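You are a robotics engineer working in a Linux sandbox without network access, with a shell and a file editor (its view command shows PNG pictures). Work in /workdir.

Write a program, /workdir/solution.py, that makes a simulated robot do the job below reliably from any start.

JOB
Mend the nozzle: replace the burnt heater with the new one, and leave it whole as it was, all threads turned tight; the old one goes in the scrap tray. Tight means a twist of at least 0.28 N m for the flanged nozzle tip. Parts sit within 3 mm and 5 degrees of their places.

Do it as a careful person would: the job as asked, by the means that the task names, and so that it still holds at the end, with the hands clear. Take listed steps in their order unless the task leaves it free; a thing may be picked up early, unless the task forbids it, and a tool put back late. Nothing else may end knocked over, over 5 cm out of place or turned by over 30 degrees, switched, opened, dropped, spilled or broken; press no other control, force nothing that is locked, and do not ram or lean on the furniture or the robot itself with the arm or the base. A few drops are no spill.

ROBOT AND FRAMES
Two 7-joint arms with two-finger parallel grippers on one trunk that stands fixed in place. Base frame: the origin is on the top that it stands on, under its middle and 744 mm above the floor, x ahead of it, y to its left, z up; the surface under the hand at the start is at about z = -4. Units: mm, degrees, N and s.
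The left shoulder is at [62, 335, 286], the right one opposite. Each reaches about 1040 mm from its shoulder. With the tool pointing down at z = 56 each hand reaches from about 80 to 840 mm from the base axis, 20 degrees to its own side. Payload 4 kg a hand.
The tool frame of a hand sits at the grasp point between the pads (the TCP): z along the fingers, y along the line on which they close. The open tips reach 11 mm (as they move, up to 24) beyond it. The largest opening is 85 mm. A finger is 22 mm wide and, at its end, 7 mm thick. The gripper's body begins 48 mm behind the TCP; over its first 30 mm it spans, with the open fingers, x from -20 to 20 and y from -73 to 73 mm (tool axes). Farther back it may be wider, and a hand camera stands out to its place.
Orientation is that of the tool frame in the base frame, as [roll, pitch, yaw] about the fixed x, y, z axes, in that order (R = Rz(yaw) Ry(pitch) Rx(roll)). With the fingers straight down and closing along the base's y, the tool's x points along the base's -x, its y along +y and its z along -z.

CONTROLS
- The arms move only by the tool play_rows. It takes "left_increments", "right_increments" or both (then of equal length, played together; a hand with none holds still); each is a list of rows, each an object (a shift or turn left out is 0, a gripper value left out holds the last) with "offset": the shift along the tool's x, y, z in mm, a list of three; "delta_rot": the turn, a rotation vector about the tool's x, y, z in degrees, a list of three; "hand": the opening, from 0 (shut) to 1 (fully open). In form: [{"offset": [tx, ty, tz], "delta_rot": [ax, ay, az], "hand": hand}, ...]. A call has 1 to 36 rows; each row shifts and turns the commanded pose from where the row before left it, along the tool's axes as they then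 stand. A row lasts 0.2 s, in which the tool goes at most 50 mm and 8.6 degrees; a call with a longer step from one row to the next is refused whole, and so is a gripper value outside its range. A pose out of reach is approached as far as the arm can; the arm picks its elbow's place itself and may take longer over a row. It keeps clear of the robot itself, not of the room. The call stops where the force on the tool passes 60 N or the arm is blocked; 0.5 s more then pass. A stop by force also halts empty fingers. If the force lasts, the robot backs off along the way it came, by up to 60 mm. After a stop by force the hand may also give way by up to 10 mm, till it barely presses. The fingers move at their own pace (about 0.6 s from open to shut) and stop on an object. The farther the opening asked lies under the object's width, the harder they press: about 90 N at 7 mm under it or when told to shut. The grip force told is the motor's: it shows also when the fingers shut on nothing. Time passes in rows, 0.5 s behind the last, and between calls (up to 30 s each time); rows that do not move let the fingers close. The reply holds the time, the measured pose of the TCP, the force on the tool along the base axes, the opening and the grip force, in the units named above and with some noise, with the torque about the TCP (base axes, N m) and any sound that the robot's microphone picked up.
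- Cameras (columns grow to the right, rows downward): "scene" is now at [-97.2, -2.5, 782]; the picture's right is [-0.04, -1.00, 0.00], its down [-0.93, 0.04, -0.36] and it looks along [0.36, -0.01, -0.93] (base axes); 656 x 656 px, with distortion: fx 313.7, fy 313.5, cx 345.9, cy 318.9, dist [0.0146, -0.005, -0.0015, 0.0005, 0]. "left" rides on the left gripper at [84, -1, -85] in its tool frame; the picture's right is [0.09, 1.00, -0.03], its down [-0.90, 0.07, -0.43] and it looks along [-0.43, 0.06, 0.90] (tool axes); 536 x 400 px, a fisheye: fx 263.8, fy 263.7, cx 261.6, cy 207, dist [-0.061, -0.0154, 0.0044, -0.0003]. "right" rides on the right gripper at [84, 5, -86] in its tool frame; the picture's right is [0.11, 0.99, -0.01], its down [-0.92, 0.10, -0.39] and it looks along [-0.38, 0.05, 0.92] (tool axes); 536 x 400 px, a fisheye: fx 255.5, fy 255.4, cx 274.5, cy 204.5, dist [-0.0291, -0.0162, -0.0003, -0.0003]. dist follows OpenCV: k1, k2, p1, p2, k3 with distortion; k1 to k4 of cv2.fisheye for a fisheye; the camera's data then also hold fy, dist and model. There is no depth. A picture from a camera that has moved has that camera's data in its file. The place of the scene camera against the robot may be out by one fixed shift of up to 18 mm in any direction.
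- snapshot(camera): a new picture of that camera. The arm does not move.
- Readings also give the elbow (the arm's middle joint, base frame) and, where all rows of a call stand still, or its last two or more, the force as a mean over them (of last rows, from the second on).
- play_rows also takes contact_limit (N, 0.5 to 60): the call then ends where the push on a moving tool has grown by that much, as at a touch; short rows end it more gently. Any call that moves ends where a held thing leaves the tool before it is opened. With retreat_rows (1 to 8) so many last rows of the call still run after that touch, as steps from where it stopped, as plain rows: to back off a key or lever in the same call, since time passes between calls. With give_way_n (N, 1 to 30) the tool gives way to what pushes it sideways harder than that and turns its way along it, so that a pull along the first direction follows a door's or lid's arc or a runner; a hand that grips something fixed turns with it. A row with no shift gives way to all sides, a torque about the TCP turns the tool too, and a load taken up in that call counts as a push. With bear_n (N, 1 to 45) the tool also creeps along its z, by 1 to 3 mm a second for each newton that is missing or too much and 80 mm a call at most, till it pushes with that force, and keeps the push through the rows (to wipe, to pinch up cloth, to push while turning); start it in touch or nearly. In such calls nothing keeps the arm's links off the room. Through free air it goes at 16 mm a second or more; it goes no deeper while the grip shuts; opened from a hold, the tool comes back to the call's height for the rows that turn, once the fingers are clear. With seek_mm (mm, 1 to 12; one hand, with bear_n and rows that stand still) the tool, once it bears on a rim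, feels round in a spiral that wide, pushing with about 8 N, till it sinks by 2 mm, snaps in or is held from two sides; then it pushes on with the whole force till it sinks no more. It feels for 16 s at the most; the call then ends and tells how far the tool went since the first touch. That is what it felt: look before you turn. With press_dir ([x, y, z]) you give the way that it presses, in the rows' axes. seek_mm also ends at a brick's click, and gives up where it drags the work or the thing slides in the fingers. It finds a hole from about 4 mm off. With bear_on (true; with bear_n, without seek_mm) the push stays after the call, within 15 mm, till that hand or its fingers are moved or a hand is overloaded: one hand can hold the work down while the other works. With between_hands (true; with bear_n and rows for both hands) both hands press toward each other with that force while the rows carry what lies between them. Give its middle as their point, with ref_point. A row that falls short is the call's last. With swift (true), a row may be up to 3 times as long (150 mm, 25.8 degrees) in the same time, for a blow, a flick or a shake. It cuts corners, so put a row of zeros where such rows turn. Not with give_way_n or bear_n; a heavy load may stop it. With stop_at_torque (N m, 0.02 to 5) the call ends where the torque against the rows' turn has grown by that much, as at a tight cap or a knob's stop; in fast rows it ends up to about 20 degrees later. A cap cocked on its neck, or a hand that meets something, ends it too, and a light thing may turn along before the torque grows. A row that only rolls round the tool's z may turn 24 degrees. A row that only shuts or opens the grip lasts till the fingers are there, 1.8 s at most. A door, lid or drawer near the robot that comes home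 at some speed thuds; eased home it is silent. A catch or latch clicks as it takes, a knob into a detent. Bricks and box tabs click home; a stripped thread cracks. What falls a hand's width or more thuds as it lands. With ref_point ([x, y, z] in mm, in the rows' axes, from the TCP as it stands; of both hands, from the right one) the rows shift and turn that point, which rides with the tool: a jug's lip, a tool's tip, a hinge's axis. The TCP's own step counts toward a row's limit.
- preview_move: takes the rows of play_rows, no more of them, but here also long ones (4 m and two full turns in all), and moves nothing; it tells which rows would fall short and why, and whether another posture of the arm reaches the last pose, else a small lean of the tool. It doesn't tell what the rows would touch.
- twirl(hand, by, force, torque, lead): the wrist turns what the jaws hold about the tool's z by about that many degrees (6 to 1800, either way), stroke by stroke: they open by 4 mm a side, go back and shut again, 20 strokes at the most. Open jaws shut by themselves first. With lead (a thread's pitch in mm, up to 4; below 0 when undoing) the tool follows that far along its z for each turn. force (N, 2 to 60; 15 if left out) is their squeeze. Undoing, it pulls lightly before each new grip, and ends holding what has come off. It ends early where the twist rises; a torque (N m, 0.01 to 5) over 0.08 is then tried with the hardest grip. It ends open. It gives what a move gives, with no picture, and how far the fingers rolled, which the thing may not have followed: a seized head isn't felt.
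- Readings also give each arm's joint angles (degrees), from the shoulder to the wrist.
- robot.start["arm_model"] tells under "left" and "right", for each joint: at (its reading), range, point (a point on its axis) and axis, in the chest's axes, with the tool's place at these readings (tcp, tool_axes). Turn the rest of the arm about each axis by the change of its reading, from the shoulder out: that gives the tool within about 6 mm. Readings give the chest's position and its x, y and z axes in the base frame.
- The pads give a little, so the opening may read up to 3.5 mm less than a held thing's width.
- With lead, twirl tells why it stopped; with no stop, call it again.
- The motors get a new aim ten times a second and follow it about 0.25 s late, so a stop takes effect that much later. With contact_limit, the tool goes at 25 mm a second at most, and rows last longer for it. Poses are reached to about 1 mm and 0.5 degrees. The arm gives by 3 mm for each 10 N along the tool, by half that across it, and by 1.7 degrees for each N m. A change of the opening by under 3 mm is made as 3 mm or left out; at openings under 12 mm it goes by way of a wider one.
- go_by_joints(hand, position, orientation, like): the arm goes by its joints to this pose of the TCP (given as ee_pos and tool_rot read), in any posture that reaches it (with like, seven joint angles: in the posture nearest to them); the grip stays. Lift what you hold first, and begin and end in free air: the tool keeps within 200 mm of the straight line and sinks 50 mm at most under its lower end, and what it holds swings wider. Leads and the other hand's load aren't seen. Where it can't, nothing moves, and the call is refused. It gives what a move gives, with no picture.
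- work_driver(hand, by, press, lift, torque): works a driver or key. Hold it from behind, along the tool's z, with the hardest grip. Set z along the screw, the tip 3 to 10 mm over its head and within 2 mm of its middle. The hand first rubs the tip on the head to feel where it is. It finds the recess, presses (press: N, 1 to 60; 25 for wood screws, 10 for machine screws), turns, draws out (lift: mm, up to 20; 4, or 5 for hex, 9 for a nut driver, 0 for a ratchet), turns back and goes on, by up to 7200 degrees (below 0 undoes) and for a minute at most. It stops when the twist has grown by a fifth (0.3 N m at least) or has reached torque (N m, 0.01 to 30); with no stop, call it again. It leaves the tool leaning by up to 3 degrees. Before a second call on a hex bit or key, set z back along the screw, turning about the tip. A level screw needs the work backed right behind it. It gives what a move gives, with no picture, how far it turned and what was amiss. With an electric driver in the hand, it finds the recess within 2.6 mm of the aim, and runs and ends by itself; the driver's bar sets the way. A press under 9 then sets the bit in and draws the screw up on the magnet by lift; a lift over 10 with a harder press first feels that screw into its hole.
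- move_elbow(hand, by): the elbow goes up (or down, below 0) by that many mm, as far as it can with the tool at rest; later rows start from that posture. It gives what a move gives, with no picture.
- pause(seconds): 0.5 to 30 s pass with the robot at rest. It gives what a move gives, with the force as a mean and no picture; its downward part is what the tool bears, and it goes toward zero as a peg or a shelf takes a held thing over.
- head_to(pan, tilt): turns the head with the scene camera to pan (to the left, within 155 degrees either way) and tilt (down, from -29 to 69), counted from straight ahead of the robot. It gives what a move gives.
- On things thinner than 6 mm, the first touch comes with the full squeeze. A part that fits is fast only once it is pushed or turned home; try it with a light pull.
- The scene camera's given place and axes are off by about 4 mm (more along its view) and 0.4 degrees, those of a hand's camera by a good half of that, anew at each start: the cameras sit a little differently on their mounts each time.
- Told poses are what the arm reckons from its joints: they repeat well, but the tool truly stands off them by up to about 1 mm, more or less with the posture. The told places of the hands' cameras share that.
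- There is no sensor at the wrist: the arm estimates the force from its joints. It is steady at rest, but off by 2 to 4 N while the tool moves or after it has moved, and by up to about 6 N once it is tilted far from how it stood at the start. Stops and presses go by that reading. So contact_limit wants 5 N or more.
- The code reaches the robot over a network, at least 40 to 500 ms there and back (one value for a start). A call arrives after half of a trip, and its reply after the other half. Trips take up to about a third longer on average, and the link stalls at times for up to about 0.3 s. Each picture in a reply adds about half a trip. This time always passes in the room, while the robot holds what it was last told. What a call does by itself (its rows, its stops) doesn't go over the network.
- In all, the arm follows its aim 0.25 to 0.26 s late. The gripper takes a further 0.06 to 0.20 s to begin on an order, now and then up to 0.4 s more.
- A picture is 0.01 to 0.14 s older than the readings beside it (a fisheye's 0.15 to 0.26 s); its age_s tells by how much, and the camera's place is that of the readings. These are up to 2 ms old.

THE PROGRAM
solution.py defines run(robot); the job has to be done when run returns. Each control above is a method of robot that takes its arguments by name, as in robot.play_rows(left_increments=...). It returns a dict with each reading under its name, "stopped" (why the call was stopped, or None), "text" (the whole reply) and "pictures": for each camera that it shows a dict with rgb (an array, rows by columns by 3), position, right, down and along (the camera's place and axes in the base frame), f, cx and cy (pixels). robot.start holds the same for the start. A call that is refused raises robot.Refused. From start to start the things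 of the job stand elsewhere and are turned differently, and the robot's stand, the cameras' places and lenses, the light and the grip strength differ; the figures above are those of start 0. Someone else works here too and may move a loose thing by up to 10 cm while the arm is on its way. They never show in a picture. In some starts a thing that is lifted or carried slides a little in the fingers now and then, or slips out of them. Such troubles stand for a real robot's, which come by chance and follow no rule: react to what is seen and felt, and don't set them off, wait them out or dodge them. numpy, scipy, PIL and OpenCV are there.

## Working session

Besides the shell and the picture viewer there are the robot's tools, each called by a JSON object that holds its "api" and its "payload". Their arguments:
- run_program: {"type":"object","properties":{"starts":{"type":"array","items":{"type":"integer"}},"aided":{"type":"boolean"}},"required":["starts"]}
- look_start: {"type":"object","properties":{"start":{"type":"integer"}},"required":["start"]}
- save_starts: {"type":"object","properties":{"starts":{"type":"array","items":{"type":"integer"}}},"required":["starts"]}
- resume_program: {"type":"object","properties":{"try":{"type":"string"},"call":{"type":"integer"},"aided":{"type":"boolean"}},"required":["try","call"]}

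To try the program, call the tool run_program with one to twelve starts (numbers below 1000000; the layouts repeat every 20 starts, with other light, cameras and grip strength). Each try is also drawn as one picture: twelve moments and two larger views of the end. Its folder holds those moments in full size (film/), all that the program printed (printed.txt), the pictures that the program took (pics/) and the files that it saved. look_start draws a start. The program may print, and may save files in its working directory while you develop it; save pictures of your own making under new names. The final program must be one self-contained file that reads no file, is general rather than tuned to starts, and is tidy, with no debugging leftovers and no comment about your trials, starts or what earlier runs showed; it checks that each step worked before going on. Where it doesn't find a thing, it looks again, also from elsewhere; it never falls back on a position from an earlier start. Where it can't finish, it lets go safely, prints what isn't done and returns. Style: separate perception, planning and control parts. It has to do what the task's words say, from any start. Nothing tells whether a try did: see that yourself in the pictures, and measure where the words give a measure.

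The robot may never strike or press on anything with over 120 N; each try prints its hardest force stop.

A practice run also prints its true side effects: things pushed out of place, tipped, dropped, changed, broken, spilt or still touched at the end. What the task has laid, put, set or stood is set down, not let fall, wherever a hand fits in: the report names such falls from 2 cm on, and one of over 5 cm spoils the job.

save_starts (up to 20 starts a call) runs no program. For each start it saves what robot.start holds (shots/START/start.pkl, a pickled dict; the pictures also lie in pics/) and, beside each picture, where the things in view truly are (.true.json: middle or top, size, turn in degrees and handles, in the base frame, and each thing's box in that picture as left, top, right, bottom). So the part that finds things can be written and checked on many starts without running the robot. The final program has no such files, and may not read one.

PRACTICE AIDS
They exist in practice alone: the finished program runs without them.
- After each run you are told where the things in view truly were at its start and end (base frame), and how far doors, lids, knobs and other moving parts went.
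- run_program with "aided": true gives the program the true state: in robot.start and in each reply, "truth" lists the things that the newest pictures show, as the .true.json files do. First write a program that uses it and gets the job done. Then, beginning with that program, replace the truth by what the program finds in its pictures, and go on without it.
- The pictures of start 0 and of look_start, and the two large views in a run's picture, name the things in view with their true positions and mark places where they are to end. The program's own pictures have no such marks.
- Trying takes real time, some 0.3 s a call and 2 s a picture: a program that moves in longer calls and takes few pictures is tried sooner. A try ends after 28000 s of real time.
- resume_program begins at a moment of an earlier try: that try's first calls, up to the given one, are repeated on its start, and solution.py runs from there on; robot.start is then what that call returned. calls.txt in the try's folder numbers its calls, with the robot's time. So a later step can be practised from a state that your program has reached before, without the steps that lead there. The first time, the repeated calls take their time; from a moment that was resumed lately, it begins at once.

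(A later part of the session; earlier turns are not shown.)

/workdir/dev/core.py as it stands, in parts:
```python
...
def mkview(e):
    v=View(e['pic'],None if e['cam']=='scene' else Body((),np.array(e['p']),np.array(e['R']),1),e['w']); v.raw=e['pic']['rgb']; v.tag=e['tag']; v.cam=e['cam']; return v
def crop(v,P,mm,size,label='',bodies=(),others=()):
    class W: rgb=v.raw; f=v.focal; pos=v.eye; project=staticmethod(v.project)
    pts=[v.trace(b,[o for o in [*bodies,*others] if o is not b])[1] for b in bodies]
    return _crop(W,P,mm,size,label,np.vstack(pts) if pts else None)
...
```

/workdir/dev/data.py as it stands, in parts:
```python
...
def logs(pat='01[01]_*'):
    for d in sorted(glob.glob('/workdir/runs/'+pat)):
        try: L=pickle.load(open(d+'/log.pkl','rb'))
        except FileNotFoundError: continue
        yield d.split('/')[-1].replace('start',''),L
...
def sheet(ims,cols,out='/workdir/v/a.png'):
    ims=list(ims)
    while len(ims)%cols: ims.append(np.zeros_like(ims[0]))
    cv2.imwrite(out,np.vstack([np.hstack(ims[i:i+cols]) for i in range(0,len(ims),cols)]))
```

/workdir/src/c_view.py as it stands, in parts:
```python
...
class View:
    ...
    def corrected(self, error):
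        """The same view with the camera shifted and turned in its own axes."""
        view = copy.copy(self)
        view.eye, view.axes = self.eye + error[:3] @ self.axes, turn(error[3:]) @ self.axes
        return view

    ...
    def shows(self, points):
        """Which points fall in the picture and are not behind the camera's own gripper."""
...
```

```bash
cd /workdir; cat dev/data.py; sed -n 320,470p runs/018_start14/printed.txt | cut -c1-210 | grep -v " pic "
```

```text
import sys,pickle,glob,cv2,numpy as np
sys.path.insert(0,'/workdir/dev')
TIP,COL,OLD,NEW='flanged nozzle tip','retaining collar','burnt heater','new heater'
def logs(pat='01[01]_*'):
    for d in sorted(glob.glob('/workdir/runs/'+pat)):
        try: L=pickle.load(open(d+'/log.pkl','rb'))
        except FileNotFoundError: continue
        yield d.split('/')[-1].replace('start',''),L
def crop(v,P,mm,size,label='',pts=None):
    uv=v.project(np.array(P,float)); r=mm*v.f[0]/np.linalg.norm(np.array(P)-v.pos); k=size/2/r
    M=np.array([[k,0,size/2-k*uv[0]],[0,k,size/2-k*uv[1]]])
    im=cv2.warpAffine(v.rgb[...,::-1].copy(),M,(size,size),flags=cv2.INTER_CUBIC)
    if pts is not None:
        for q in np.asarray(pts).reshape(-1,2)@M[:,:2].T+M[:,2]: cv2.circle(im,(int(q[0]*8),int(q[1]*8)),7,(255,0,255),-1,cv2.LINE_AA,3)
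    for j,t in enumerate(label.split('\n')): cv2.putText(im,t,(2,11+12*j),0,.38,(0,255,255),1)
    return im
def sheet(ims,cols,out='/workdir/v/a.png'):
    ims=list(ims)
    while len(ims)%cols: ims.append(np.zeros_like(ims[0]))
    cv2.imwrite(out,np.vstack([np.hstack(ims[i:i+cols]) for i in range(0,len(ims),cols)]))
  #415 739.6 1 [  74.9 -219.1   72. ] [-179.8   19.8   66.7] F [ 1.  -0.9  2.1] Tz -0.28 w 54.0 g 0 q [  95   40   19  104  -50   30 -106] el 607
  #416 740.6 1 [  75.5 -218.8   67.2] [-179.9   20.2   66.6] F [-0.1 -0.1 -0.4] Tz -0.12 w 54.0 g 0 q [  94   40   18  104  -51   28 -105] el 606
  #417 741.6 1 [  73.8 -218.9   66.7] [-179.9   20.2   66.6] F [ 0.1 -0.7  0.2] Tz -0.04 w 54.0 g 0 q [  94   40   18  105  -52   28 -105] el 606
  #418 742.5 1 [  74.9 -218.7   63.4] [179.7  19.6  66.4] F [ 0.5 -1.5  1.7] Tz -0.23 w 54.0 g 0 q [  95   41   18  104  -51   28 -105] el 604
  #419 745.6 11 contact [  74.6 -219.5   21.4] [179.7  19.6  66.5] F [ 2.1 -0.9  1. ] Tz -0.17 w 54.0 g 0 q [ 92  45  13 105 -57  22 -98] el 581
  #420 747.8 1 [  74.3 -219.4   21.7] [179.7  19.6  66.4] F [2.  0.  1.6] Tz -0.16 w 36.8 g 43 q [ 92  45  13 105 -57  22 -98] el 581
FIND_IN_HAND [ 2.1  0.2 12.5] moved [-0.1  0.2  0.2] swing 1.8 (0.0s)
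  #423 750.5 3 contact [  74.7 -218.9   34.8] [179.7  19.6  66.4] F [ 1.9 -1.8 -0.6] Tz -0.45 w 36.8 g 44 q [  93   44   15  105  -55   24 -100] el 589
  #424 754.0 13 [ 129.9 -169.8  308.1] [180.   19.8  39.9] F [ 0.9 -1.3  1. ] Tz -0.23 w 46.8 g 0 q [ 90  22  29  84 -31  74 -95] el 673 heard: thud
INJECT drop new heater+ [ 129.9 -169.8  308.1]
The new heater: injected; trying again.
  #425 757.0 11 contact [ 130.4 -169.6  357.5] [-179.9   19.7   40. ] F [ 0.1 -0.5  0.2] Tz -0.08 w 46.8 g 0 q [ 90  21  29  76 -30  82 -99] el 677
  #427 765.3 36 [ 100.1 -151.7  264.1] [-179.8    0.3  164.9] F [-0.2  0.4 -0.7] Tz -0.26 w 46.8 g 0 q [ 71  28 -23  81  11  74 101] el 660
  #428 766.5 2 [  93.1 -154.7  270.5] [-179.8    0.2  158.4] F [ 1.3 -0.3  1. ] Tz -0.09 w 46.8 g 0 q [ 71  28 -24  80  12  75 106] el 659
  #429 767.9 1 [  92.9 -155.6  270.2] [-179.8    0.2  157.9] F [ 0.2 -0.2  0.6] Tz -0.03 w 85.2 g 0 q [ 71  28 -24  79  12  75 106] el 659
  #433 776.5 29 [ 135.2 -209.4  269.9] [-179.9    0.2  -36.6] F [1.4 0.5 1.1] Tz -0.11 w 85.2 g 0 q [ 88  34  12  66  -7  80 -40] el 633
  #437 781.7 13 [ 161.7 -145.3  270.8] [-179.8    0.    37.9] F [ 0.5 -1.7  1.3] Tz -0.04 w 85.2 g 0 q [  97   27   30   80  -14   76 -104] el 658
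SEARCH new heater ['0.49 [166.8 -84.2   9.1] lean 86 dir 87 face 175.6', '0.23 [  93.8 -298.8    7.5] lean 85 dir -90 face 179.7', '0.03 [222.2 -80.8  51.1] lean 3 dir -30 face -154.2'] TRUE [165.0, -84.0, 8.0]
  #441 792.5 7 [167.7 -83.9 109. ] [-180.     0.1   40.1] F [ 0.9 -0.9  1. ] Tz -0.19 w 85.2 g 0 q [ 94  32  28 107 -20  45 -96] el 641
  #445 799.4 20 [166.5 -84.3 109.1] [-179.7   -0.2  -80.2] F [1.4 0.5 1.3] Tz -0.19 w 85.2 g 0 q [ 72  31  -5 107   4  43   1] el 648
  #449 806.1 20 [167.  -84.4 109.2] [-179.9    0.   160.1] F [0.  0.4 1. ] Tz -0.21 w 85.2 g 0 q [ 50  37 -38 106  30  48  97] el 626
CONFIRM new heater 0.51 [167.2 -84.5   8.6] lean 90 dir 86 face 176.0 TRUE [165.0, -84.0, 8.0] face -94 tilt 90 (0.3s)
MOVES ['259(25) [169.  -84.6  18.9] y176 t-10 w37 o54 -> [ 106.1 -145.    20. ] y-184 t-10'] (3.7s)
  #453 813.8 5 [169.  -84.5  68.3] [179.8 -10.2 176. ] F [-0.6 -1.1  0.9] Tz -0.29 w 85.2 g 0 q [ 44  44 -38 103  22  45  93] el 591
  #456 816.6 1 [168.8 -84.4  68.4] [179.8 -10.2 175.9] F [-0.5 -1.3  1. ] Tz -0.29 w 54.3 g 0 q [ 44  44 -38 103  22  45  93] el 591
  #457 817.6 1 [168.7 -84.5  65. ] [179.8 -10.2 175.9] F [ 0.8 -0.9  0.6] Tz -0.21 w 54.3 g 0 q [ 45  44 -37 104  22  45  93] el 589
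  #458 820.9 12 contact [169.2 -84.6  18.2] [179.7 -10.2 175.9] F [ 0.  -1.3  1. ] Tz -0.19 w 54.3 g 0 q [ 47  49 -34 105  26  39  91] el 563
  #459 822.7 1 [169.4 -84.7  18.4] [179.8 -10.1 175.9] F [0.6 0.  1.1] Tz 0.0 w 38.0 g 62 q [ 47  49 -34 105  26  39  91] el 563
FIND_IN_HAND [ 0.2 -0.1  9.1] moved [-0.3 -0.1 -0.9] swing -0.2 (0.0s)
  #462 825.5 3 contact [169.3 -84.8  32.5] [179.8 -10.1 175.8] F [-0.7 -0.7 -1.3] Tz -0.11 w 38.0 g 63 q [ 46  48 -35 104  25  41  92] el 571
  #463 827.3 5 [ 106.2 -145.4   36.4] [-179.8  -10.1  176. ] F [-0.5 -1.3 -0.9] Tz -0.16 w 38.0 g 62 q [ 58  50 -34  96  22  43  86] el 560
FIND_IN_HAND [ 0.  -0.1  8.9] moved [-0.2  0.1 -0.2] swing -0.1 (0.1s)
  #466 829.7 1 [ 106.7 -144.3   29.2] [-179.8  -10.1  175.9] F [ 0.3 -0.6 -0.9] Tz -0.15 w 38.0 g 62 q [ 58  50 -33  97  23  42  86] el 557
  #467 830.7 1 [ 106.6 -145.5   28.1] [179.8  -9.5 176. ] F [ 0.6 -0.8 -0.5] Tz -0.1 w 38.0 g 62 q [ 58  50 -33  96  23  43  85] el 556
  #468 831.7 1 [ 105.8 -145.    25.1] [-179.9  -10.3  176.3] F [ 1.6 -0.6 -1.8] Tz -0.09 w 38.0 g 62 q [ 58  51 -33  97  23  42  86] el 553
  #469 833.6 6 contact [ 106.1 -145.4   18.6] [179.9 -10.2 176.3] F [0.5 1.  0.3] Tz -0.05 w 38.0 g 62 q [ 58  52 -33  97  23  42  85] el 549 stopped in row 6 (left hand): the force on the tool changed by as mu
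LOWER True depth 0 off [-0.4 -0.3 -0.9] (0.0s)
  #470 835.0 1 [ 106.1 -145.3   18.5] [179.9 -10.2 176.3] F [0.2 0.8 0.2] Tz -0.05 w 54.0 g 0 q [ 58  52 -33  97  23  42  85] el 549
  #471 837.7 10 contact [ 105.6 -145.6   63.5] [179.9 -10.2 176.3] F [ 0.7 -0.5 -0.2] Tz -0.24 w 54.0 g 0 q [ 57  47 -35  95  21  47  86] el 573
  #473 839.9 4 [ 104.2 -144.8  110.3] [-179.8    0.2  180. ] F [ 0.8 -0.5  1.7] Tz -0.01 w 54.0 g 0 q [ 66  39 -30  96  24  51  74] el 614
  #474 841.3 1 [ 104.2 -144.8  110.1] [-179.8    0.2  180. ] F [ 0.9 -0.3  1.7] Tz -0.01 w 85.2 g 0 q [ 66  39 -30  96  24  51  74] el 614
  #478 848.0 20 [ 104.1 -144.6  108.5] [-180.    -0.1  -59.7] F [ 1.  -0.6  1.7] Tz 0.06 w 85.2 g 0 q [ 85  35   1  97   0  48 -24] el 629
  #482 854.2 17 [ 104.7 -144.9  110.5] [-179.4   -0.1   39.8] F [ 1.  -0.8  1.8] Tz -0.1 w 85.2 g 0 q [ 102   37   28   97  -21   52 -105] el 619
CONFIRM new heater 0.51 [ 104.  -145.4    8.7] lean 90 dir 87 face 176.6 TRUE [102.0, -145.0, 8.0] face -93 tilt 90 (0.3s)
MOVES ['232(45) [ 101.9 -142.7   15.8] y267 t-20 w55 o72 -> [ -29.7 -176.5   20. ] y7 t50'] (3.7s)
  #486 865.3 22 [ 101.3 -142.3   65.7] [179.9 -20.4 -93.1] F [ 2.  -1.3  2.6] Tz -0.26 w 85.2 g 0 q [ 74  34 -12 120  24   7 -13] el 636
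  #489 867.9 1 [ 101.4 -142.4   65.8] [179.9 -20.4 -93. ] F [ 2.1 -1.5  2.6] Tz -0.27 w 72.0 g 0 q [ 74  34 -12 120  24   7 -13] el 636
  #490 868.9 1 [ 102.6 -143.1   61.6] [180.  -19.9 -93. ] F [1.6 0.7 0.8] Tz -0.11 w 72.0 g 0 q [ 74  35 -11 120  24   7 -13] el 633
  #491 869.9 1 [ 101.5 -142.6   60.6] [-180.   -19.9  -93.5] F [ 1.4 -0.8  2. ] Tz -0.15 w 72.0 g 0 q [ 74  35 -12 120  25   7 -13] el 632
  #492 873.0 12 contact [ 101.7 -142.5   15.3] [-180.   -19.9  -93.5] F [-0.8  0.1  1.7] Tz -0.15 w 72.0 g 0 q [ 79  41  -5 121  25  -2 -13] el 605
  #493 874.9 1 [ 101.8 -142.4   15.5] [-180.   -19.8  -93.5] F [-0.8 -0.1  1.9] Tz -0.22 w 54.9 g 37 q [ 79  41  -5 121  25  -2 -13] el 605
FIND_IN_HAND [ 0.  -2.5  7.7] moved [-0.3 -0.2  0.3] swing -0.2 (0.0s)
  #496 877.8 3 contact [ 101.4 -142.    28.2] [-180.   -19.9  -93.5] F [ 1.  -0.3  0.3] Tz -0.32 w 54.9 g 38 q [ 78  39  -7 121  25   1 -13] el 613
  #497 879.3 26 [ 101.3 -142.   116.2] [-179.8  -20.1  -93.5] F [1.4 1.1 1.4] Tz -0.23 w 47.2 g 0 q [ 68  28 -20 118  22  17 -10] el 658 stopped in row 4 (left hand): the held thing left the tool; the commanded
The new heater: it slipped out of the fingers; trying again.
  #498 882.0 10 contact [ 101.5 -141.4  166.8] [-179.9  -20.1  -93.5] F [ 1.9 -0.3  0.3] Tz -0.29 w 47.2 g 0 q [ 62  23 -27 114  17  26  -6] el 674
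  #500 887.0 19 [  64.7 -126.   269.5] [180.   0. 155.] F [ 1.8 -0.2  1. ] Tz -0.08 w 47.2 g 0 q [ 53  35 -62  85  31  79  88] el 635
  #501 888.3 1 [  64.8 -126.   269.4] [180.   0. 155.] F [1.7 0.  0.9] Tz -0.07 w 85.2 g 0 q [ 53  35 -62  85  31  79  88] el 635
  #505 896.8 29 [ 105.7 -181.4  269.5] [-179.8    0.   -39.9] F [0.3 0.4 0.8] Tz -0.17 w 85.2 g 0 q [ 74  31 -20  73  10  78 -53] el 647
  #509 902.0 13 [ 133.5 -119.3  269.7] [179.8   0.1  35.3] F [ 0.4 -0.8  1.1] Tz -0.07 w 85.2 g 0 q [  78   22   -3   86    1   72 -117] el 677
SEARCH new heater ['0.47 [ 108.8 -145.2    7.7] lean 89 dir -96 face 174.6', '0.04 [226.1 -76.   18.2] lean 88 dir -37 face 52.4', '0.03 [229.5 -82.4  50.6] lean 1 dir -97 face 111.9'] TRUE [107.0, -144.0, 8.0]
  #513 913.5 7 [ 108.3 -144.5  107.3] [-179.5    0.1   39.9] F [0.6 0.5 1.2] Tz 0.0 w 85.2 g 0 q [  83   36   -2   96    1   48 -125] el 627
  #517 922.7 32 [ 109.  -145.6  107.8] [-179.8    0.1 -160. ] F [ 0.6 -0.3  1.3] Tz -0.11 w 85.2 g 0 q [ 54  47 -52  95  43  59  40] el 575
  #521 929.7 21 [ 134.6 -166.3  101.8] [-179.7   20.   -40. ] F [ 1.7 -0.6  0.9] Tz 0.17 w 85.2 g 0 q [ 62  53 -26  72   8  75 -44] el 544
CONFIRM new heater 0.49 [ 109.2 -144.9    8.9] lean 89 dir 85 face 175.2 TRUE [107.0, -144.0, 8.0] face -95 tilt 90 (0.4s)
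MOVES ['178(36) [ 107.1 -142.1   16. ] y265 t-20 w55 o72 -> [ -29.8 -176.7   20.1] y5 t49'] (3.9s)
  #525 939.7 15 [ 107.1 -142.2   66.3] [180.  -20.2 -94.6] F [-0.2  0.6  1.9] Tz -0.34 w 85.2 g 0 q [ 67  35 -20 120  45   9 -30] el 631
  #528 942.3 1 [ 107.3 -142.4   66.3] [180.  -20.2 -94.6] F [-0.4  0.5  2. ] Tz -0.34 w 72.0 g 0 q [ 67  35 -20 120  44  10 -30] el 631
  #529 943.3 1 [ 107.  -142.5   61.6] [180.  -20.1 -94.6] F [ 0.9 -1.1  1.6] Tz -0.39 w 72.0 g 0 q [ 68  36 -18 120  45   8 -30] el 629
  #530 946.5 12 contact [ 106.2 -141.9   15.7] [180.  -20.1 -94.6] F [ 0.6 -0.8  1.7] Tz -0.08 w 72.0 g 0 q [ 78  41  -4 121  46  -2 -32] el 605
  #531 948.4 1 [ 106.9 -142.2   16. ] [180.  -20.2 -94.6] F [ 1.5 -0.8  1.4] Tz -0.24 w 54.9 g 37 q [ 78  41  -5 121  46  -2 -32] el 605
FIND_IN_HAND [-0.5 -2.4  8.1] moved [-0.4 -0.1  0.6] swing 0.0 (0.0s)
  #534 951.3 3 contact [ 107.2 -142.2   29.1] [180.  -20.2 -94.6] F [ 0.6 -0.7  1.1] Tz -0.41 w 54.9 g 38 q [ 75  39  -8 121  46   1 -32] el 613
  #535 957.6 26 [ -30.  -176.5   37.8] [-179.8   49.6    5.5] F [-0.1 -1.7  0.9] Tz -0.33 w 43.9 g 0 q [ 52  64 -36  93 -25  42 -58] el 472 stopped in row 26 (left hand): the held thing left the tool; the comma
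The new heater: it slipped out of the fingers; trying again.
  #536 960.5 11 contact [ -30.4 -177.4   87.9] [-179.9   49.5    5.5] F [ 0.5 -2.  -0.3] Tz -0.52 w 46.8 g 0 q [ 52  58 -36  93 -26  46 -61] el 511
  #538 968.9 36 [ -10.1 -138.9  265.6] [179.9 -16.8 159.8] F [0.6 1.  0.1] Tz 0.11 w 46.8 g 0 q [ 53  50 -78  77  32  85  75] el 561
  #539 970.4 4 [ -59.7 -150.3  270. ] [-179.8  -20.1  139.9] F [ 0.6 -1.8  0.4] Tz -0.11 w 46.8 g 0 q [ 64  56 -79  66  34  95  90] el 529
  #540 971.8 1 [ -59.8 -150.3  269.9] [-179.8  -20.1  139.9] F [ 0.5 -1.7  0.4] Tz -0.11 w 84.8 g 0 q [ 64  56 -79  66  34  95  90] el 529
  #544 977.2 13 [ -36.8 -216.3  270.1] [ 179.7  -19.9 -145. ] F [ 0.  -0.9 -0.2] Tz -0.34 w 84.8 g 0 q [ 57  41 -64  80  28  63  27] el 607
  #548 985.0 26 [   7.9 -163.1  269.7] [179.9   0.1  20. ] F [1.  0.5 1.1] Tz -0.06 w 84.8 g 0 q [  85   28  -18   77    9   75 -123] el 657
SEARCH new heater ['0.53 [  -5.4 -173.2    7.3] lean 1 dir 58 face -126.4', '0.16 [  33.6 -298.7    7.7] lean 84 dir -90 face 0.4', '0.00 [ -2.8 -36.9   7.2] lean 90 dir -102 face 167.6'] TRUE [-6.0, -174.0, 9.
  #552 993.8 7 [  -5.5 -172.6  106.8] [179.9   0.   19.9] F [0.5 0.4 0.4] Tz -0.05 w 84.8 g 0 q [  87   40  -16   90   13   52 -128] el 609
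  #556 1002.0 26 [  -5.4 -173.5  106.9] [-179.8    0.2 -120. ] F [ 1.9 -0.5  2. ] Tz 0.02 w 84.8 g 0 q [ 72  48 -45  89  38  60  -7] el 573
  #560 1008.1 17 [  -6.1 -173.1  107. ] [-179.9   -0.2  139.9] F [ 0.7 -1.1  0.5] Tz -0.04 w 84.8 g 0 q [ 64  58 -66  89  55  70  81] el 516
CONFIRM new heater 0.55 [  -4.9 -172.7    9.4] lean 0 dir 102 face -126.2 TRUE [-6.0, -174.0, 9.0] face 54 tilt 180 (0.4s)
MOVES ['1(0) [  -4.9 -172.7   22.3] y-126 t0 w37 o54 -> [224.3 -84.9  65.2] y-187 t0'] (0.8s)
  #564 1015.2 16 [  -4.6 -172.8   71.8] [ 179.9    0.3 -126.4] F [ 0.4 -0.1  1.5] Tz 0.04 w 84.8 g 0 q [ 72  51 -45  90  41  56  -4] el 553
  #567 1017.9 1 [  -4.5 -172.8   71.7] [ 179.9    0.3 -126.5] F [0.3 0.  1.6] Tz 0.02 w 54.0 g 0 q [ 72  51 -45  90  41  56  -4] el 553
  #568 1018.8 1 [  -4.7 -172.4   68.4] [-180.    -0.1 -126. ] F [1.  0.2 1.5] Tz -0.06 w 54.0 g 0 q [ 72  51 -44  91  42  55  -4] el 553
  #569 1022.0 12 contact [  -4.8 -173.    22.3] [-180.    -0.1 -126. ] F [ 0.2 -1.2  0.2] Tz 0.01 w 54.0 g 0 q [ 74  55 -41  93  45  50  -7] el 531
  #570 1023.9 1 [  -4.7 -173.    22.6] [-179.9   -0.1 -126. ] F [ 0.1 -1.2  0.3] Tz 0.01 w 36.8 g 44 q [ 74  55 -41  93  45  50  -7] el 531
FIND_IN_HAND [-0.2  0.4 13.8] moved [-0.1  0.4  0.6] swing 0.2 (0.0s)
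  #573 1026.8 3 contact [  -4.6 -172.4   35.5] [-179.9   -0.1 -125.9] F [ 2.   0.  -0.3] Tz -0.2 w 36.8 g 44 q [ 73  54 -42  92  44  51  -6] el 538
  #574 1030.1 13 [225.  -86.4 132.1] [179.8   0.  173.1] F [ 0.4 -0.6  0.3] Tz -0.12 w 36.8 g 44 q [ 30  50 -67  99  50  66  75] el 564
FIND_IN_HAND [-0.4 -0.  14.1] moved [-0.2 -0.4  0.3] swing 0.1 (0.1s)
  #577 1032.8 2 [223.6 -84.8 123.4] [-179.7   -0.1  173.2] F [ 0.9 -0.7  0.1] Tz -0.09 w 36.8 g 44 q [ 30  50 -66 101  51  65  74] el 561
  #578 1033.7 1 [223.6 -84.8 121.5] [-179.7   -0.1  173.2] F [ 1.6 -0.5  1.7] Tz -0.06 w 36.8 g 43 q [ 30  50 -66 101  51  64  74] el 561
  #579 1034.7 1 [224.8 -84.3 119.8] [179.8   0.  173.1] F [ 1.1 -0.3  0.4] Tz -0.17 w 36.8 g 44 q [ 30  50 -66 101  51  65  74] el 559
  #580 1037.5 25 contact [224.3 -84.5  98.6] [179.8   0.  173.1] F [ 0.  -0.8 -1.2] Tz -0.1 w 36.8 g 44 q [ 31  52 -64 102  53  62  72] el 551 stopped in row 10 (left hand): the force on the tool changed by as 
  #581 1050.6 4 bear_n seek_mm press_d [224.  -84.7  64.6] [179.6   0.4 173.2] F [0.7 0.3 0.7] Tz -0.24 w 36.8 g 44 q [ 33  54 -60 104  56  58  70] el 538 the left tool went since the first touch: [-0.2, 0.0, 0
LOWER True depth 48 off [-0.1  0.2 -0.9] (0.0s)
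  #582 1051.8 1 [224.  -84.7  64.6] [179.6   0.5 173.2] F [ 1.1 -0.1  0.2] Tz -0.25 w 53.6 g 0 q [ 34  54 -60 104  56  58  70] el 538
  #583 1054.6 10 contact [223.5 -85.1 110.2] [179.6   0.5 173.2] F [0.8 0.7 0.1] Tz -0.18 w 53.6 g 0 q [ 32  50 -63 101  51  63  73] el 561
  #585 1056.7 4 [223.9 -85.  151.6] [180.    0.  179.7] F [ 0.4 -0.6  0. ] Tz 0.09 w 53.6 g 0 q [ 30  46 -65  98  46  66  71] el 582
  #586 1058.1 1 [223.8 -85.1 151.8] [180.    0.  179.7] F [ 0.2 -0.5  0. ] Tz 0.09 w 85.2 g 0 q [ 30  46 -65  98  46  67  71] el 582
  #590 1064.7 20 [224.1 -85.  151.8] [179.9   0.1 -59.7] F [ 0.  -0.5  1.4] Tz 0.1 w 85.2 g 0 q [ 45  33 -35  99  23  55 -29] el 639
  #594 1071.5 20 [224.2 -85.1 151.8] [179.9   0.1  60.1] F [ 0.6 -0.4  0. ] Tz 0.09 w 85.2 g 0 q [  66   28   -4  100    2   52 -130] el 656
CONFIRM new heater 0.44 [224.5 -84.8  50.1] lean 0 dir 41 face 173.0 TRUE [222.0, -84.0, 51.0] face -7 tilt 180 (0.3s)
  #598 1075.7 6 [294.2  35.   96.9] [179.9   0.1  60. ] F [1.1 0.4 0.6] Tz -0.13 w 85.2 g 0 q [  49   27   -2  117    2   36 -113] el 660
  #602 1082.4 20 [294.2  34.8  96.7] [-179.9    0.1  -60.1] F [ 0.2 -0.3  0.7] Tz -0.17 w 85.2 g 0 q [ 26  32 -36 116  29  41 -20] el 643
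  #606 1089.1 20 [295.   34.6  97.2] [-180.     0.2  179.9] F [ 0.3 -0.7  0.6] Tz -0.03 w 85.2 g 0 q [  9  47 -66 115  54  56  76] el 577
CONFIRM retaining collar 0.76 [294.6  34.1  -3.7] lean 0 dir 82 face 170.7 TRUE [295.0, 34.0, -4.0] face 173 tilt 0 (0.1s)
```

```bash
cd /workdir; cat > dev/f1.py <<'E'
import sys; sys.path.insert(0,'/workdir/dev')
from core import *
ims=[]
for name in ('018_start14','018_start25','018_start21'):
    n,L=next(logs(name)); got={0:0,180:0,90:0}
    for i,e in enumerate(L):
        t=e['truth'].get(tNEW)
        if not t: continue
        c=np.array(t['centre'],float); d=np.linalg.norm(c-np.array(e['pic']['position']))
        k=int(round(t['tilt']/90)*90)
        if d<215 and e['w']>70 and got[k]<3:
            v=mkview(e).corrected(L[-1]['err'])
            if v.shows(c[None])[0]:
                got[k]+=1; ims.append(crop(v,c,42,220,'%s #%d tilt %d'%(n,i,t['tilt'])))
sheet(ims,6)
E
python dev/f1.py
```

```text
(no output)
```

View /workdir/v/a.png

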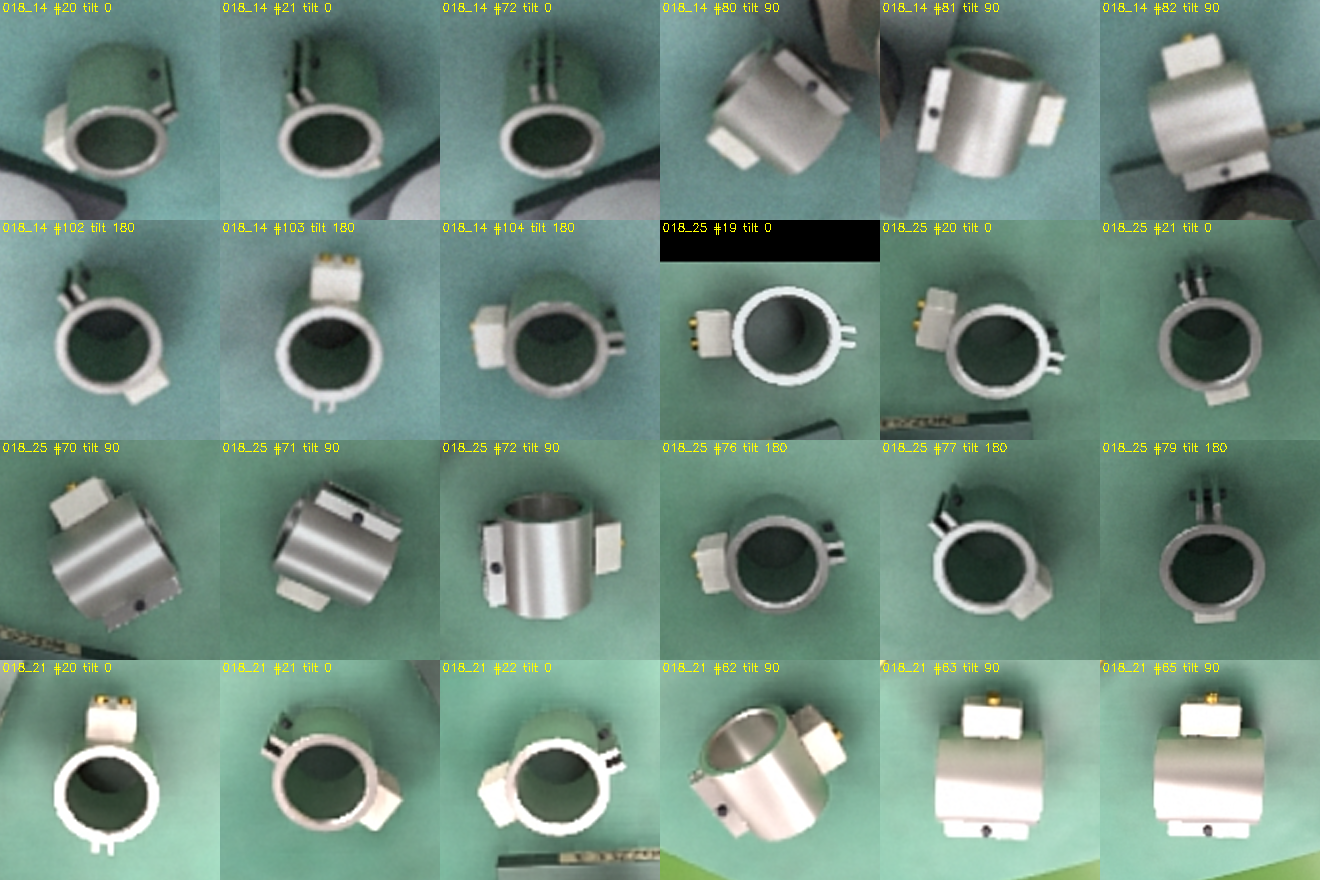

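```bash
cd /workdir; f(){ sed -n $2p runs/018_start$1/printed.txt | grep -v " pic " | sed 's/ F \[[^]]*\] Tz [-0-9.]*//' | cut -c1-200; echo ------; }; f 2 226,246; f 7 310,328; f 2 414,502
```

```text
  #295 505.8 7 [150.8 124.1 250.5] [ 179.8    0.3 -148.6] w 85.3 g 0 q [  -3   45 -119  123   38   85   19] el 585
  #299 513.8 28 [202.1 156.  250.1] [179.9   0.1  31.6] w 85.3 g 0 q [ -63   12 -122  123   12   64  -96] el 698
FIND_TRAY [184.  141.1  -5.1] (0.1s)
MOVES ['19(17) [217.4 117.9  31.9] y-5 t0 w39 o48 -> [185.2 140.1  32.2] y-5 t10'] (1.1s)
  #303 519.7 8 [217.4 118.5  81.9] [-179.9   -0.2   -4.9] w 85.3 g 0 q [ -98  -24 -138  137  -34   29   -6] el 667
The burnt heater: it is no longer where it was; trying again.
  #306 524.0 11 contact [217.1 118.8 131.3] [-179.9   -0.2   -4.9] w 85.3 g 0 q [ -89  -17 -129  133  -21   39  -20] el 688
  #308 525.7 3 [219.1 118.  119. ] [179.9   0.3  -0.1] w 85.3 g 0 q [ -91  -19 -129  133  -25   37  -19] el 682
  #312 532.1 20 [218.2 118.7 119.1] [-179.9    0.2 -120.2] w 85.3 g 0 q [-108  -15 -152  134  -12   33   86] el 692
  #316 540.3 28 [235.9 148.3 113.1] [179.9  20.3  60.1] w 85.3 g 0 q [-113  -29 -113  138  -55   58  -18] el 652
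CONFIRM burnt heater 0.39 [220.5 119.1  22.5] lean 19 dir -166 face -16.4 TRUE [223.0, 118.0, 24.0] face 168 tilt 156 (0.3s)
  #320 549.4 32 [159.2 123.6 250.5] [ 179.9   -0.1 -146.5] w 85.3 g 0 q [ -68    8 -134  123    7   63   78] el 703
  #324 557.5 28 [209.2 157.6 250. ] [-179.8   -0.1   33.1] w 85.3 g 0 q [ -97    7 -145  123    5   63  -84] el 704
------
CONFIRM new heater 0.09 [ 100.1 -145.5   22.5] lean 22 dir 155 face 96.9 TRUE [116.0, -151.0, 17.0] face 75 tilt 0 (0.2s)
SEARCH new heater ['0.52 [ 114.2 -153.7   17.2] lean 0 dir -71 face 74.6', '0.02 [  91.4 -107.4   17. ] lean 89 dir 31 face 121.3', '0.01 [ -1.1 -31.5  18.5] lean 89 dir 87 face 177.8'] TRUE [116.0, -
MOVES ['19(12) [ 114.9 -152.6   30.1] y60 t10 w38 o55 -> [239.3  25.4  73.6] y-201 t10'] (0.7s)
  #400 627.2 6 [ 114.3 -152.5   80.2] [-180.     9.9   59.8] w 85.2 g 0 q [ 103   39   36  106  -45   42 -100] el 610
The new heater: it is no longer where it was; trying again.
  #403 631.0 11 contact [ 114.7 -153.1  130.3] [-180.    10.    59.7] w 85.2 g 0 q [ 106   34   40  103  -40   49 -106] el 630
  #405 633.0 6 [ 113.2 -153.6  117.4] [-179.9   -0.5   40. ] w 85.2 g 0 q [108  40  40  95 -29  56 -98] el 605
  #409 641.5 32 [ 114.3 -153.7  116.7] [-179.8   -0.3 -160.1] w 85.2 g 0 q [ 76  36 -11  94   8  50  70] el 626
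  #413 648.2 24 [ 146.2 -164.7  110.8] [179.9  20.1 -19.8] w 85.2 g 0 q [ 80  46  17  79 -28  73 -34] el 574
CONFIRM new heater 0.00 [ 113.6 -152.4   17.2] lean 0 dir 67 face 64.5 TRUE [96.0, -102.0, 17.0] face 71 tilt 0 (0.3s)
SEARCH new heater ['0.57 [  94.8 -105.    17.2] lean 0 dir -106 face 70.3', '0.03 [  54.2 -304.6   16.3] lean 87 dir -72 face 17.9', '0.01 [148.7 -82.5  18.3] lean 85 dir 44 face 136.3'] TRUE [96.0, -
  #417 656.2 5 [  95.1 -105.6  117.6] [179.8   0.  -19.9] w 85.2 g 0 q [102  32  25 105 -18  47 -49] el 643
  #421 662.1 20 [  94.7 -105.6  117.8] [-179.8    0.3 -140.1] w 85.2 g 0 q [ 80  31  -8 104   6  46  49] el 647
------
  #540 909.0 17 [ 185.7 -169.1  110.3] [179.8   0.   40.4] w 85.3 g 0 q [ -78  -48 -128   88  -41   64  -82] el 561
CONFIRM nozzle tip 0.34 [ 186.2 -169.4    9.7] lean 108 dir -13 face 104.2 TRUE [188.0, -170.0, 9.0] face -23 tilt 108 (0.3s)
SEARCH nozzle tip ['0.34 [ 186.2 -169.4    9.7] lean 108 dir -13 face 104.0', '0.01 [ 261.1 -151.3   18.9] lean 2 dir -37 face 39.5', '0.00 [169.7 -73.4  25.3] lean 34 dir -12 face 20.3'] TRUE [188.0,
MOVES ['178(20) [ 201.4 -173.    22.1] y-13 t30 w27 o44 -> [ 179.9 -170.    33.2] y7 t-40'] (3.4s)
  PREVIEW left hand would fall short: row 7, 8 (row 7: the arm would meet the robot's body; short by 11.0 mm and 36.0 degrees; another posture of the arm reache
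  #545 928.4 36 [ 197.6 -172.5   73.4] [-179.7  -20.   166.7] w 85.3 g 0 q [-104  -53 -154   75  -36   74  152] el 537
The nozzle tip: it is no longer where it was; trying again.
  #548 932.7 11 contact [ 197.8 -172.1  124.3] [-179.7  -20.   166.8] w 85.3 g 0 q [-103  -49 -152   73  -35   80  150] el 559
  #550 935.0 6 [ 185.9 -169.9  110.3] [179.9  -0.3 159.9] w 85.3 g 0 q [ -87  -43 -147   87  -26   58  148] el 590
  #554 942.5 24 [ 186.  -169.   108.8] [-179.9   -0.1  -80.2] w 85.3 g 0 q [ -78  -49 -128   88  -41   64   39] el 559
  #558 949.1 20 [ 186.3 -169.8  109.7] [179.9   0.   40.2] w 85.3 g 0 q [ -78  -49 -128   87  -41   64  -82] el 560
CONFIRM nozzle tip 0.33 [ 186.2 -169.8    9.2] lean 107 dir -13 face 105.0 TRUE [188.0, -170.0, 9.0] face -23 tilt 108 (0.3s)
SEARCH nozzle tip ['0.33 [ 186.2 -169.8    9.3] lean 107 dir -13 face 105.0', '0.01 [  73.2 -109.5   14.4] lean 42 dir 23 face 25.5', '0.01 [  73.2 -109.5   14.4] lean 42 dir 23 face 25.5'] TRUE [188.
MOVES ['177(20) [ 201.4 -173.3   21.6] y-13 t30 w27 o44 -> [ 179.9 -170.    33.2] y7 t-39'] (3.2s)
  PREVIEW left hand would fall short: row 7, 8 (row 7: the arm would meet the robot's body; short by 11.0 mm and 36.0 degrees; another posture of the arm reache
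  #563 970.1 36 [ 198.2 -172.5   72.6] [-179.9  -20.1  167.2] w 85.3 g 0 q [-104  -53 -154   75  -36   74  152] el 536
  #566 972.8 1 [ 198.2 -172.6   72.6] [-179.9  -20.1  167.3] w 44.0 g 0 q [-104  -53 -154   75  -36   74  152] el 536
  #567 973.8 1 [ 198.3 -172.6   68.6] [-179.9  -20.1  166.8] w 44.0 g 0 q [-104  -54 -154   75  -36   74  152] el 534
  #568 977.0 12 contact [ 198.3 -171.9   22.5] [-179.9  -20.1  166.8] w 44.0 g 0 q [-104  -58 -155   76  -38   70  154] el 509
  #569 978.4 1 [ 198.3 -172.1   22.8] [-179.9  -20.1  166.8] w 30.4 g 33 q [-104  -58 -155   76  -38   70  154] el 509
FIND_IN_HAND [ 7.  -0.1 16.7] moved [ 0.1 -0.1 -0.3] swing -0.8 (0.0s)
  #572 981.0 3 contact [ 198.2 -172.1   35.8] [-179.9  -20.1  166.8] w 30.4 g 34 q [-104  -56 -155   76  -37   71  154] el 517
  #573 988.4 33 [ 143.1 -163.9   48.1] [-179.7   49.6  -32.8] w 30.4 g 34 q [-109  -76 -156   43  -42  112  -20] el 386
FIND_IN_HAND [ 7.  -0.2 15.8] moved [-0.  -0.1 -0.8] swing 0.9 (0.0s)
  #576 990.7 1 [ 142.6 -163.6   40.7] [179.9  49.3 -33.3] w 30.4 g 34 q [-109  -76 -156   44  -42  111  -19] el 383
  #577 992.5 1 [ 143.7 -164.2   39.2] [179.8  49.2 -32.7] w 30.4 g 34 q [-110  -76 -158   44  -41  110  -20] el 385
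  #578 993.4 1 [ 142.4 -164.1   36.5] [-179.6   49.6  -32.9] w 30.4 g 34 q [-109  -77 -158   43  -41  110  -20] el 379
  #579 995.2 6 contact [ 143.1 -164.5   29.8] [-179.6   49.5  -32.8] w 30.4 g 34 q [-110  -78 -158   42  -41  110  -20] el 374 stopped in row 6 (left hand): the force on the tool changed by as much as
LOWER True depth 0 off [ 0.1 -0.7 -0.7] (0.0s)
  #580 996.6 1 [ 143.1 -164.6   29.8] [-179.6   49.5  -32.8] w 43.5 g 0 q [-110  -78 -158   42  -41  110  -20] el 374
  #581 1000.1 10 contact [ 142.7 -163.6   73.5] [-179.6   49.6  -32.8] w 43.5 g 0 q [-109  -74 -156   44  -41  113  -21] el 402
  #583 1003.2 10 [ 135.7 -159.2  114.9] [179.6  -0.1 -40.1] w 43.5 g 0 q [ -78  -42 -141   92  -31   57  -13] el 597
  #584 1005.1 1 [ 135.8 -159.3  114.4] [179.6   0.  -40.1] w 84.8 g 0 q [ -78  -42 -141   92  -31   57  -13] el 597
  #588 1011.6 20 [ 135.6 -159.1  114. ] [ 179.7    0.5 -159.9] w 84.8 g 0 q [ -84  -40 -152   92  -21   54   99] el 609
  #592 1016.9 14 [ 119.3 -129.8  107.9] [-180.    20.   119.7] w 84.8 g 0 q [ -83  -28 -164  118    2   16  155] el 657
CONFIRM nozzle tip 0.47 [ 136.5 -159.1   13.7] lean 39 dir 145 face -174.2 TRUE [136.0, -159.0, 15.0] face 172 tilt 39 (0.2s)
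MOVES ['177(11) [ 129.  -153.8   33.6] y325 t-20 w27 o44 -> [ 269.9 -136.3   41.6] y-55 t19'] (1.7s)
  #596 1027.1 32 [ 127.9 -152.6  107.1] [179.7 -17.1 -52.2] w 84.8 g 0 q [ -60  -40 -128  110  -45   34    9] el 603 left hand out of reach, approached as far as the arm can: row 29 (row 29: the arm w
The nozzle tip: the arm fell short of its goal; trying again.
  #597 1030.0 11 contact [ 128.4 -152.   156.9] [179.7 -17.1 -52.3] w 84.8 g 0 q [ -56  -37 -121  106  -39   42    4] el 620
  #599 1032.7 6 [ 136.3 -159.1  113.3] [-179.8    0.2  -39.9] w 84.8 g 0 q [ -74  -45 -133   91  -36   60   -9] el 582
  #603 1039.1 20 [ 136.7 -159.3  113.8] [ 179.9    0.1 -159.9] w 84.8 g 0 q [ -84  -40 -152   92  -22   54  100] el 608
  #607 1044.5 14 [ 119.9 -129.4  107.1] [180.   20.3 120.1] w 84.8 g 0 q [ -82  -28 -163  119    0   16  156] el 656
CONFIRM nozzle tip 0.45 [ 136.4 -159.1   14. ] lean 39 dir 145 face -176.8 TRUE [136.0, -159.0, 15.0] face 172 tilt 39 (0.2s)
MOVES ['177(11) [ 128.8 -153.8   33.9] y325 t-20 w27 o44 -> [ 269.9 -136.3   41.6] y-55 t19'] (1.6s)
  #611 1054.6 32 [ 127.5 -151.1  107.2] [179.7 -16.8 -51.8] w 84.8 g 0 q [ -60  -40 -127  110  -45   35    8] el 604 left hand out of reach, approached as far as the arm can: row 29 (row 29: the arm w
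The nozzle tip: the arm fell short of its goal; trying again.
  #612 1057.4 10 contact [ 127.7 -150.8  157.7] [179.7 -16.7 -51.8] w 84.8 g 0 q [ -56  -37 -120  106  -38   42    4] el 620
  #614 1059.9 5 [ 136.8 -159.3  113.8] [-179.7   -0.1  -39.9] w 84.8 g 0 q [ -73  -45 -132   91  -37   61   -8] el 580 the left forearm leant on something, up to 8 N
  #618 1066.4 20 [ 136.3 -158.9  114.7] [ 179.6   -0.1 -160. ] w 84.8 g 0 q [ -84  -39 -152   92  -22   55  100] el 609
  #622 1071.7 14 [ 119.4 -129.1  107.9] [179.8  20.3 119.9] w 84.8 g 0 q [ -82  -28 -162  119    0   16  156] el 656
CONFIRM nozzle tip 0.47 [ 136.3 -159.1   14. ] lean 39 dir 145 face -174.1 TRUE [136.0, -159.0, 15.0] face 172 tilt 39 (0.2s)
MOVES ['177(11) [ 128.8 -153.7   33.9] y325 t-20 w27 o44 -> [ 269.9 -136.3   41.6] y-55 t19'] (1.5s)
  PREVIEW left hand would fall short: row 6 (row 6: the arm would meet the robot's body; short by 2.0 mm and 16.0 degrees; another posture of the arm reaches th
  PREVIEW left hand would fall short: row 6 (row 6: the arm would meet the robot's body; short by 2.0 mm and 16.0 degrees; another posture of the arm reaches th
  PREVIEW left hand would fall short: row 7 (row 7: the arm would meet the robot's body; short by 12.0 mm and 9.0 degrees; another posture of the arm reaches th
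  PREVIEW left hand would fall short: row 7 (row 7: the arm would meet the robot's body; short by 12.0 mm and 9.0 degrees; another posture of the arm reaches th
  #630 1078.1 6 [ 130.4 -154.8   85. ] [-179.9    9.9  144.6] w 84.8 g 0 q [ -81  -38 -157  102  -11   36  143] el 618
  #633 1080.7 1 [ 130.2 -154.8   85.4] [-179.8   10.   145.1] w 44.0 g 0 q [ -81  -38 -157  102  -12   36  143] el 618
  #634 1081.7 1 [ 131.1 -154.8   81.7] [-179.8   10.   144.6] w 44.0 g 0 q [ -82  -38 -158  103  -12   35  143] el 616
  #635 1082.6 1 [ 129.9 -155.6   79.4] [179.8   9.6 145. ] w 44.0 g 0 q [ -81  -38 -157  102  -12   36  143] el 614
  #636 1083.6 1 [ 130.5 -154.5   77.9] [179.8  10.3 144.5] w 44.0 g 0 q [ -81  -38 -157  103  -11   34  143] el 614
  #637 1086.5 11 contact [ 130.  -154.8   34.9] [179.8  10.3 144.5] w 44.0 g 0 q [ -82  -43 -159  104  -13   28  144] el 592
  #638 1087.6 1 [ 130.  -154.8   35.2] [179.8  10.3 144.5] w 30.8 g 34 q [ -82  -43 -159  104  -13   28  144] el 592
FIND_IN_HAND [-3.7  0.2 22.1] moved [-0.   0.2 -0.1] swing -1.0 (0.0s)
  #641 1090.5 3 contact [ 130.7 -154.6   48. ] [179.8  10.3 144.5] w 18.8 g 0 q [ -82  -42 -158  104  -13   30  144] el 599 stopped in row 3 (left hand): the held thing left the tool; the commanded po
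The nozzle tip: it slipped out of the fingers; trying again.
  #642 1093.5 11 contact [ 130.1 -154.9   98.1] [179.8  10.3 144.5] w 18.8 g 0 q [ -80  -36 -156  102  -11   38  143] el 623
  #644 1095.9 7 [  93.8 -139.   270. ] [-179.8    0.2  158.2] w 18.8 g 0 q [ -76  -26 -147   83  -14   75  131] el 662
------
```

```bash
cd /workdir; ls runs/018_start2/film; grep -h "leant\|meet the robot" runs/01[5-8]*/printed.txt | grep -v PREVIEW | sed 's/ F \[[^]]*\] Tz [-0-9.]*//' | cut -c1-260 | head -20; grep -c "leant" runs/01[5-8]*/printed.txt | grep -v ":0"
```

```text
00_0s.png
01_57s.png
02_109s.png
03_168s.png
04_265s.png
05_373s.png
06_571s.png
07_787s.png
08_978s.png
09_1151s.png
10_1416s.png
11_1579s.png
  #596 1027.1 32 [ 127.9 -152.6  107.1] [179.7 -17.1 -52.2] w 84.8 g 0 q [ -60  -40 -128  110  -45   34    9] el 603 left hand out of reach, approached as far as the arm can: row 29 (row 29: the arm would meet the robot's body; short by 0.0 mm and
  #611 1054.6 32 [ 127.5 -151.1  107.2] [179.7 -16.8 -51.8] w 84.8 g 0 q [ -60  -40 -127  110  -45   35    8] el 604 left hand out of reach, approached as far as the arm can: row 29 (row 29: the arm would meet the robot's body; short by 0.0 mm and
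  #614 1059.9 5 [ 136.8 -159.3  113.8] [-179.7   -0.1  -39.9] w 84.8 g 0 q [ -73  -45 -132   91  -37   61   -8] el 580 the left forearm leant on something, up to 8 N
runs/018_start2/printed.txt:1
```

View /workdir/runs/018_start2/film.png

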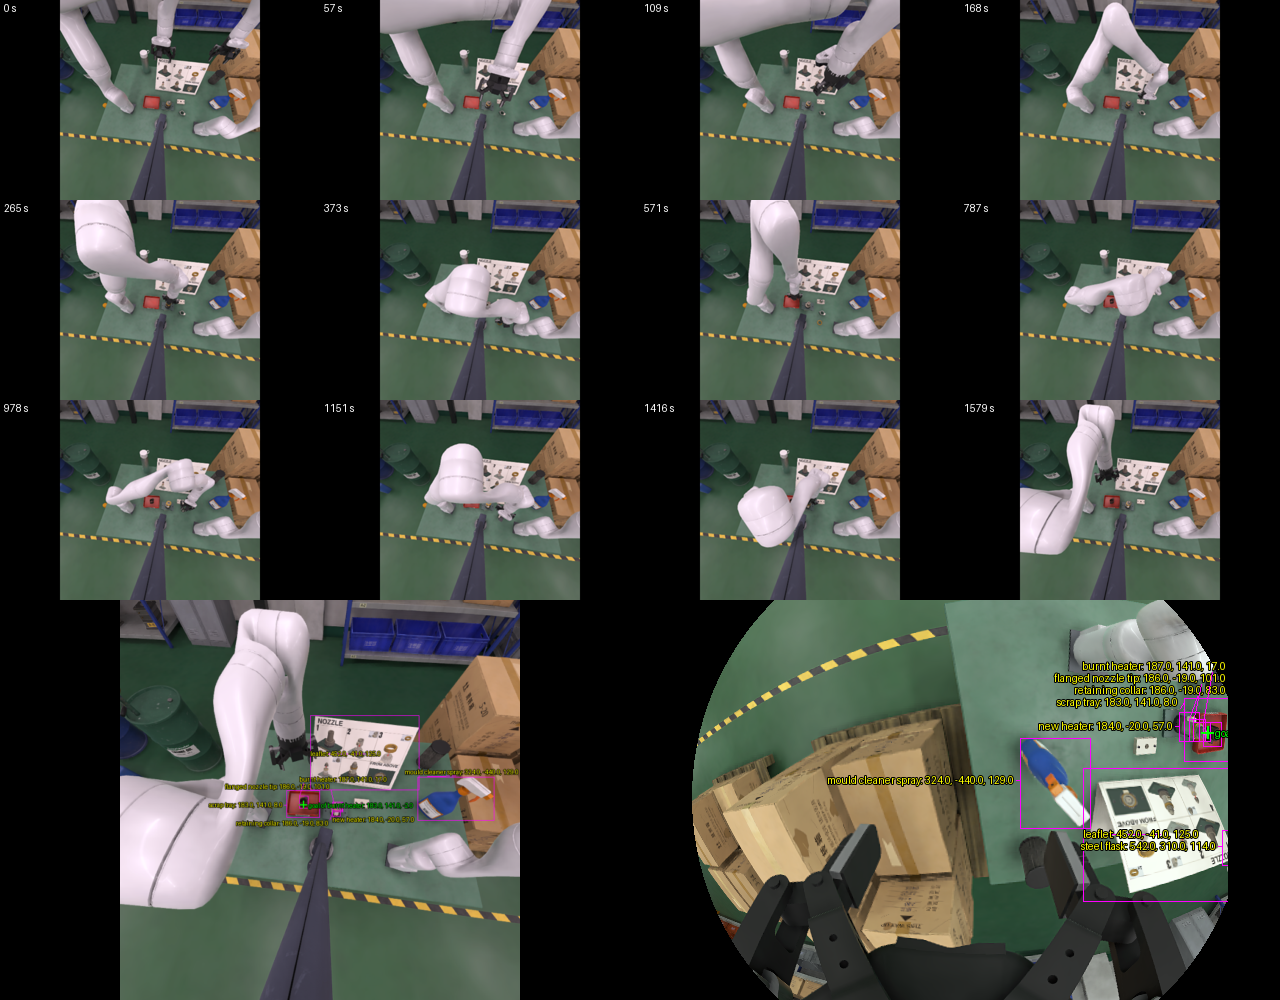

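```bash
cd /workdir; cat dev/rel.py; python dev/rel.py '018_*'; sed -n 314,320p runs/018_start14/printed.txt | cut -c1-200
```

```text
import sys,glob,cv2,numpy as np,pickle
from data import sheet
ims=[]
for d in sorted(sum([glob.glob('/workdir/runs/'+a) for a in sys.argv[1:]],[])):
    try: h=np.load(d+'/relief.npy')
    except: continue
    im=cv2.applyColorMap(np.clip(h*.85+10,0,255).astype(np.uint8),cv2.COLORMAP_TURBO)
    T={}
    for e in pickle.load(open(d+'/log.pkl','rb'))[:20]: T.update(e['truth'])
    im=im[::-1,::-1].copy(); H,W=h.shape
    for k,t in T.items():
        if 'centre' in t:
            p=(int(W-1-(t['centre'][1]+703)/4),int(H-1-(t['centre'][0]+263)/4)); cv2.circle(im,p,1,(255,255,255),-1)
            if 'heater' not in k and 'tip' not in k and 'collar' not in k: cv2.putText(im,k[:6],p,0,.3,(255,255,255),1)
    cv2.putText(im,d.split('/')[-1],(2,12),0,.4,(255,255,255),1); ims.append(im)
sheet(ims,4)
  #409 pic 74
CONFIRM new heater 0.57 [  73.5 -221.3    9.4] lean 0 dir 61 face -113.4 TRUE [72.0, -223.0, 9.0] face -113 tilt 0 (0.3s)
MOVES ['35(28) [  74.5 -218.9   21.8] y67 t20 w37 o54 -> [226.8 -85.2  64.8] y-7 t20'] (0.7s)
  #411 735.3 36 [  91.8 -204.6  111.2] [-179.9   17.8   53.2] F [ 1.  -0.2  2. ] Tz -0.23 w 85.2 g 0 q [ 93  36  21 100 -41  41 -99] el 623
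  #412 737.0 4 [  75.  -218.9   71.8] [-179.7   19.8   66.7] F [ 1.1 -1.   1.8] Tz -0.29 w 85.2 g 0 q [  95   40   19  104  -50   30 -106] el 607
  #414 pic 75
  #415 739.6 1 [  74.9 -219.1   72. ] [-179.8   19.8   66.7] F [ 1.  -0.9  2.1] Tz -0.28 w 54.0 g 0 q [  95   40   19  104  -50   30 -106] el 607
```

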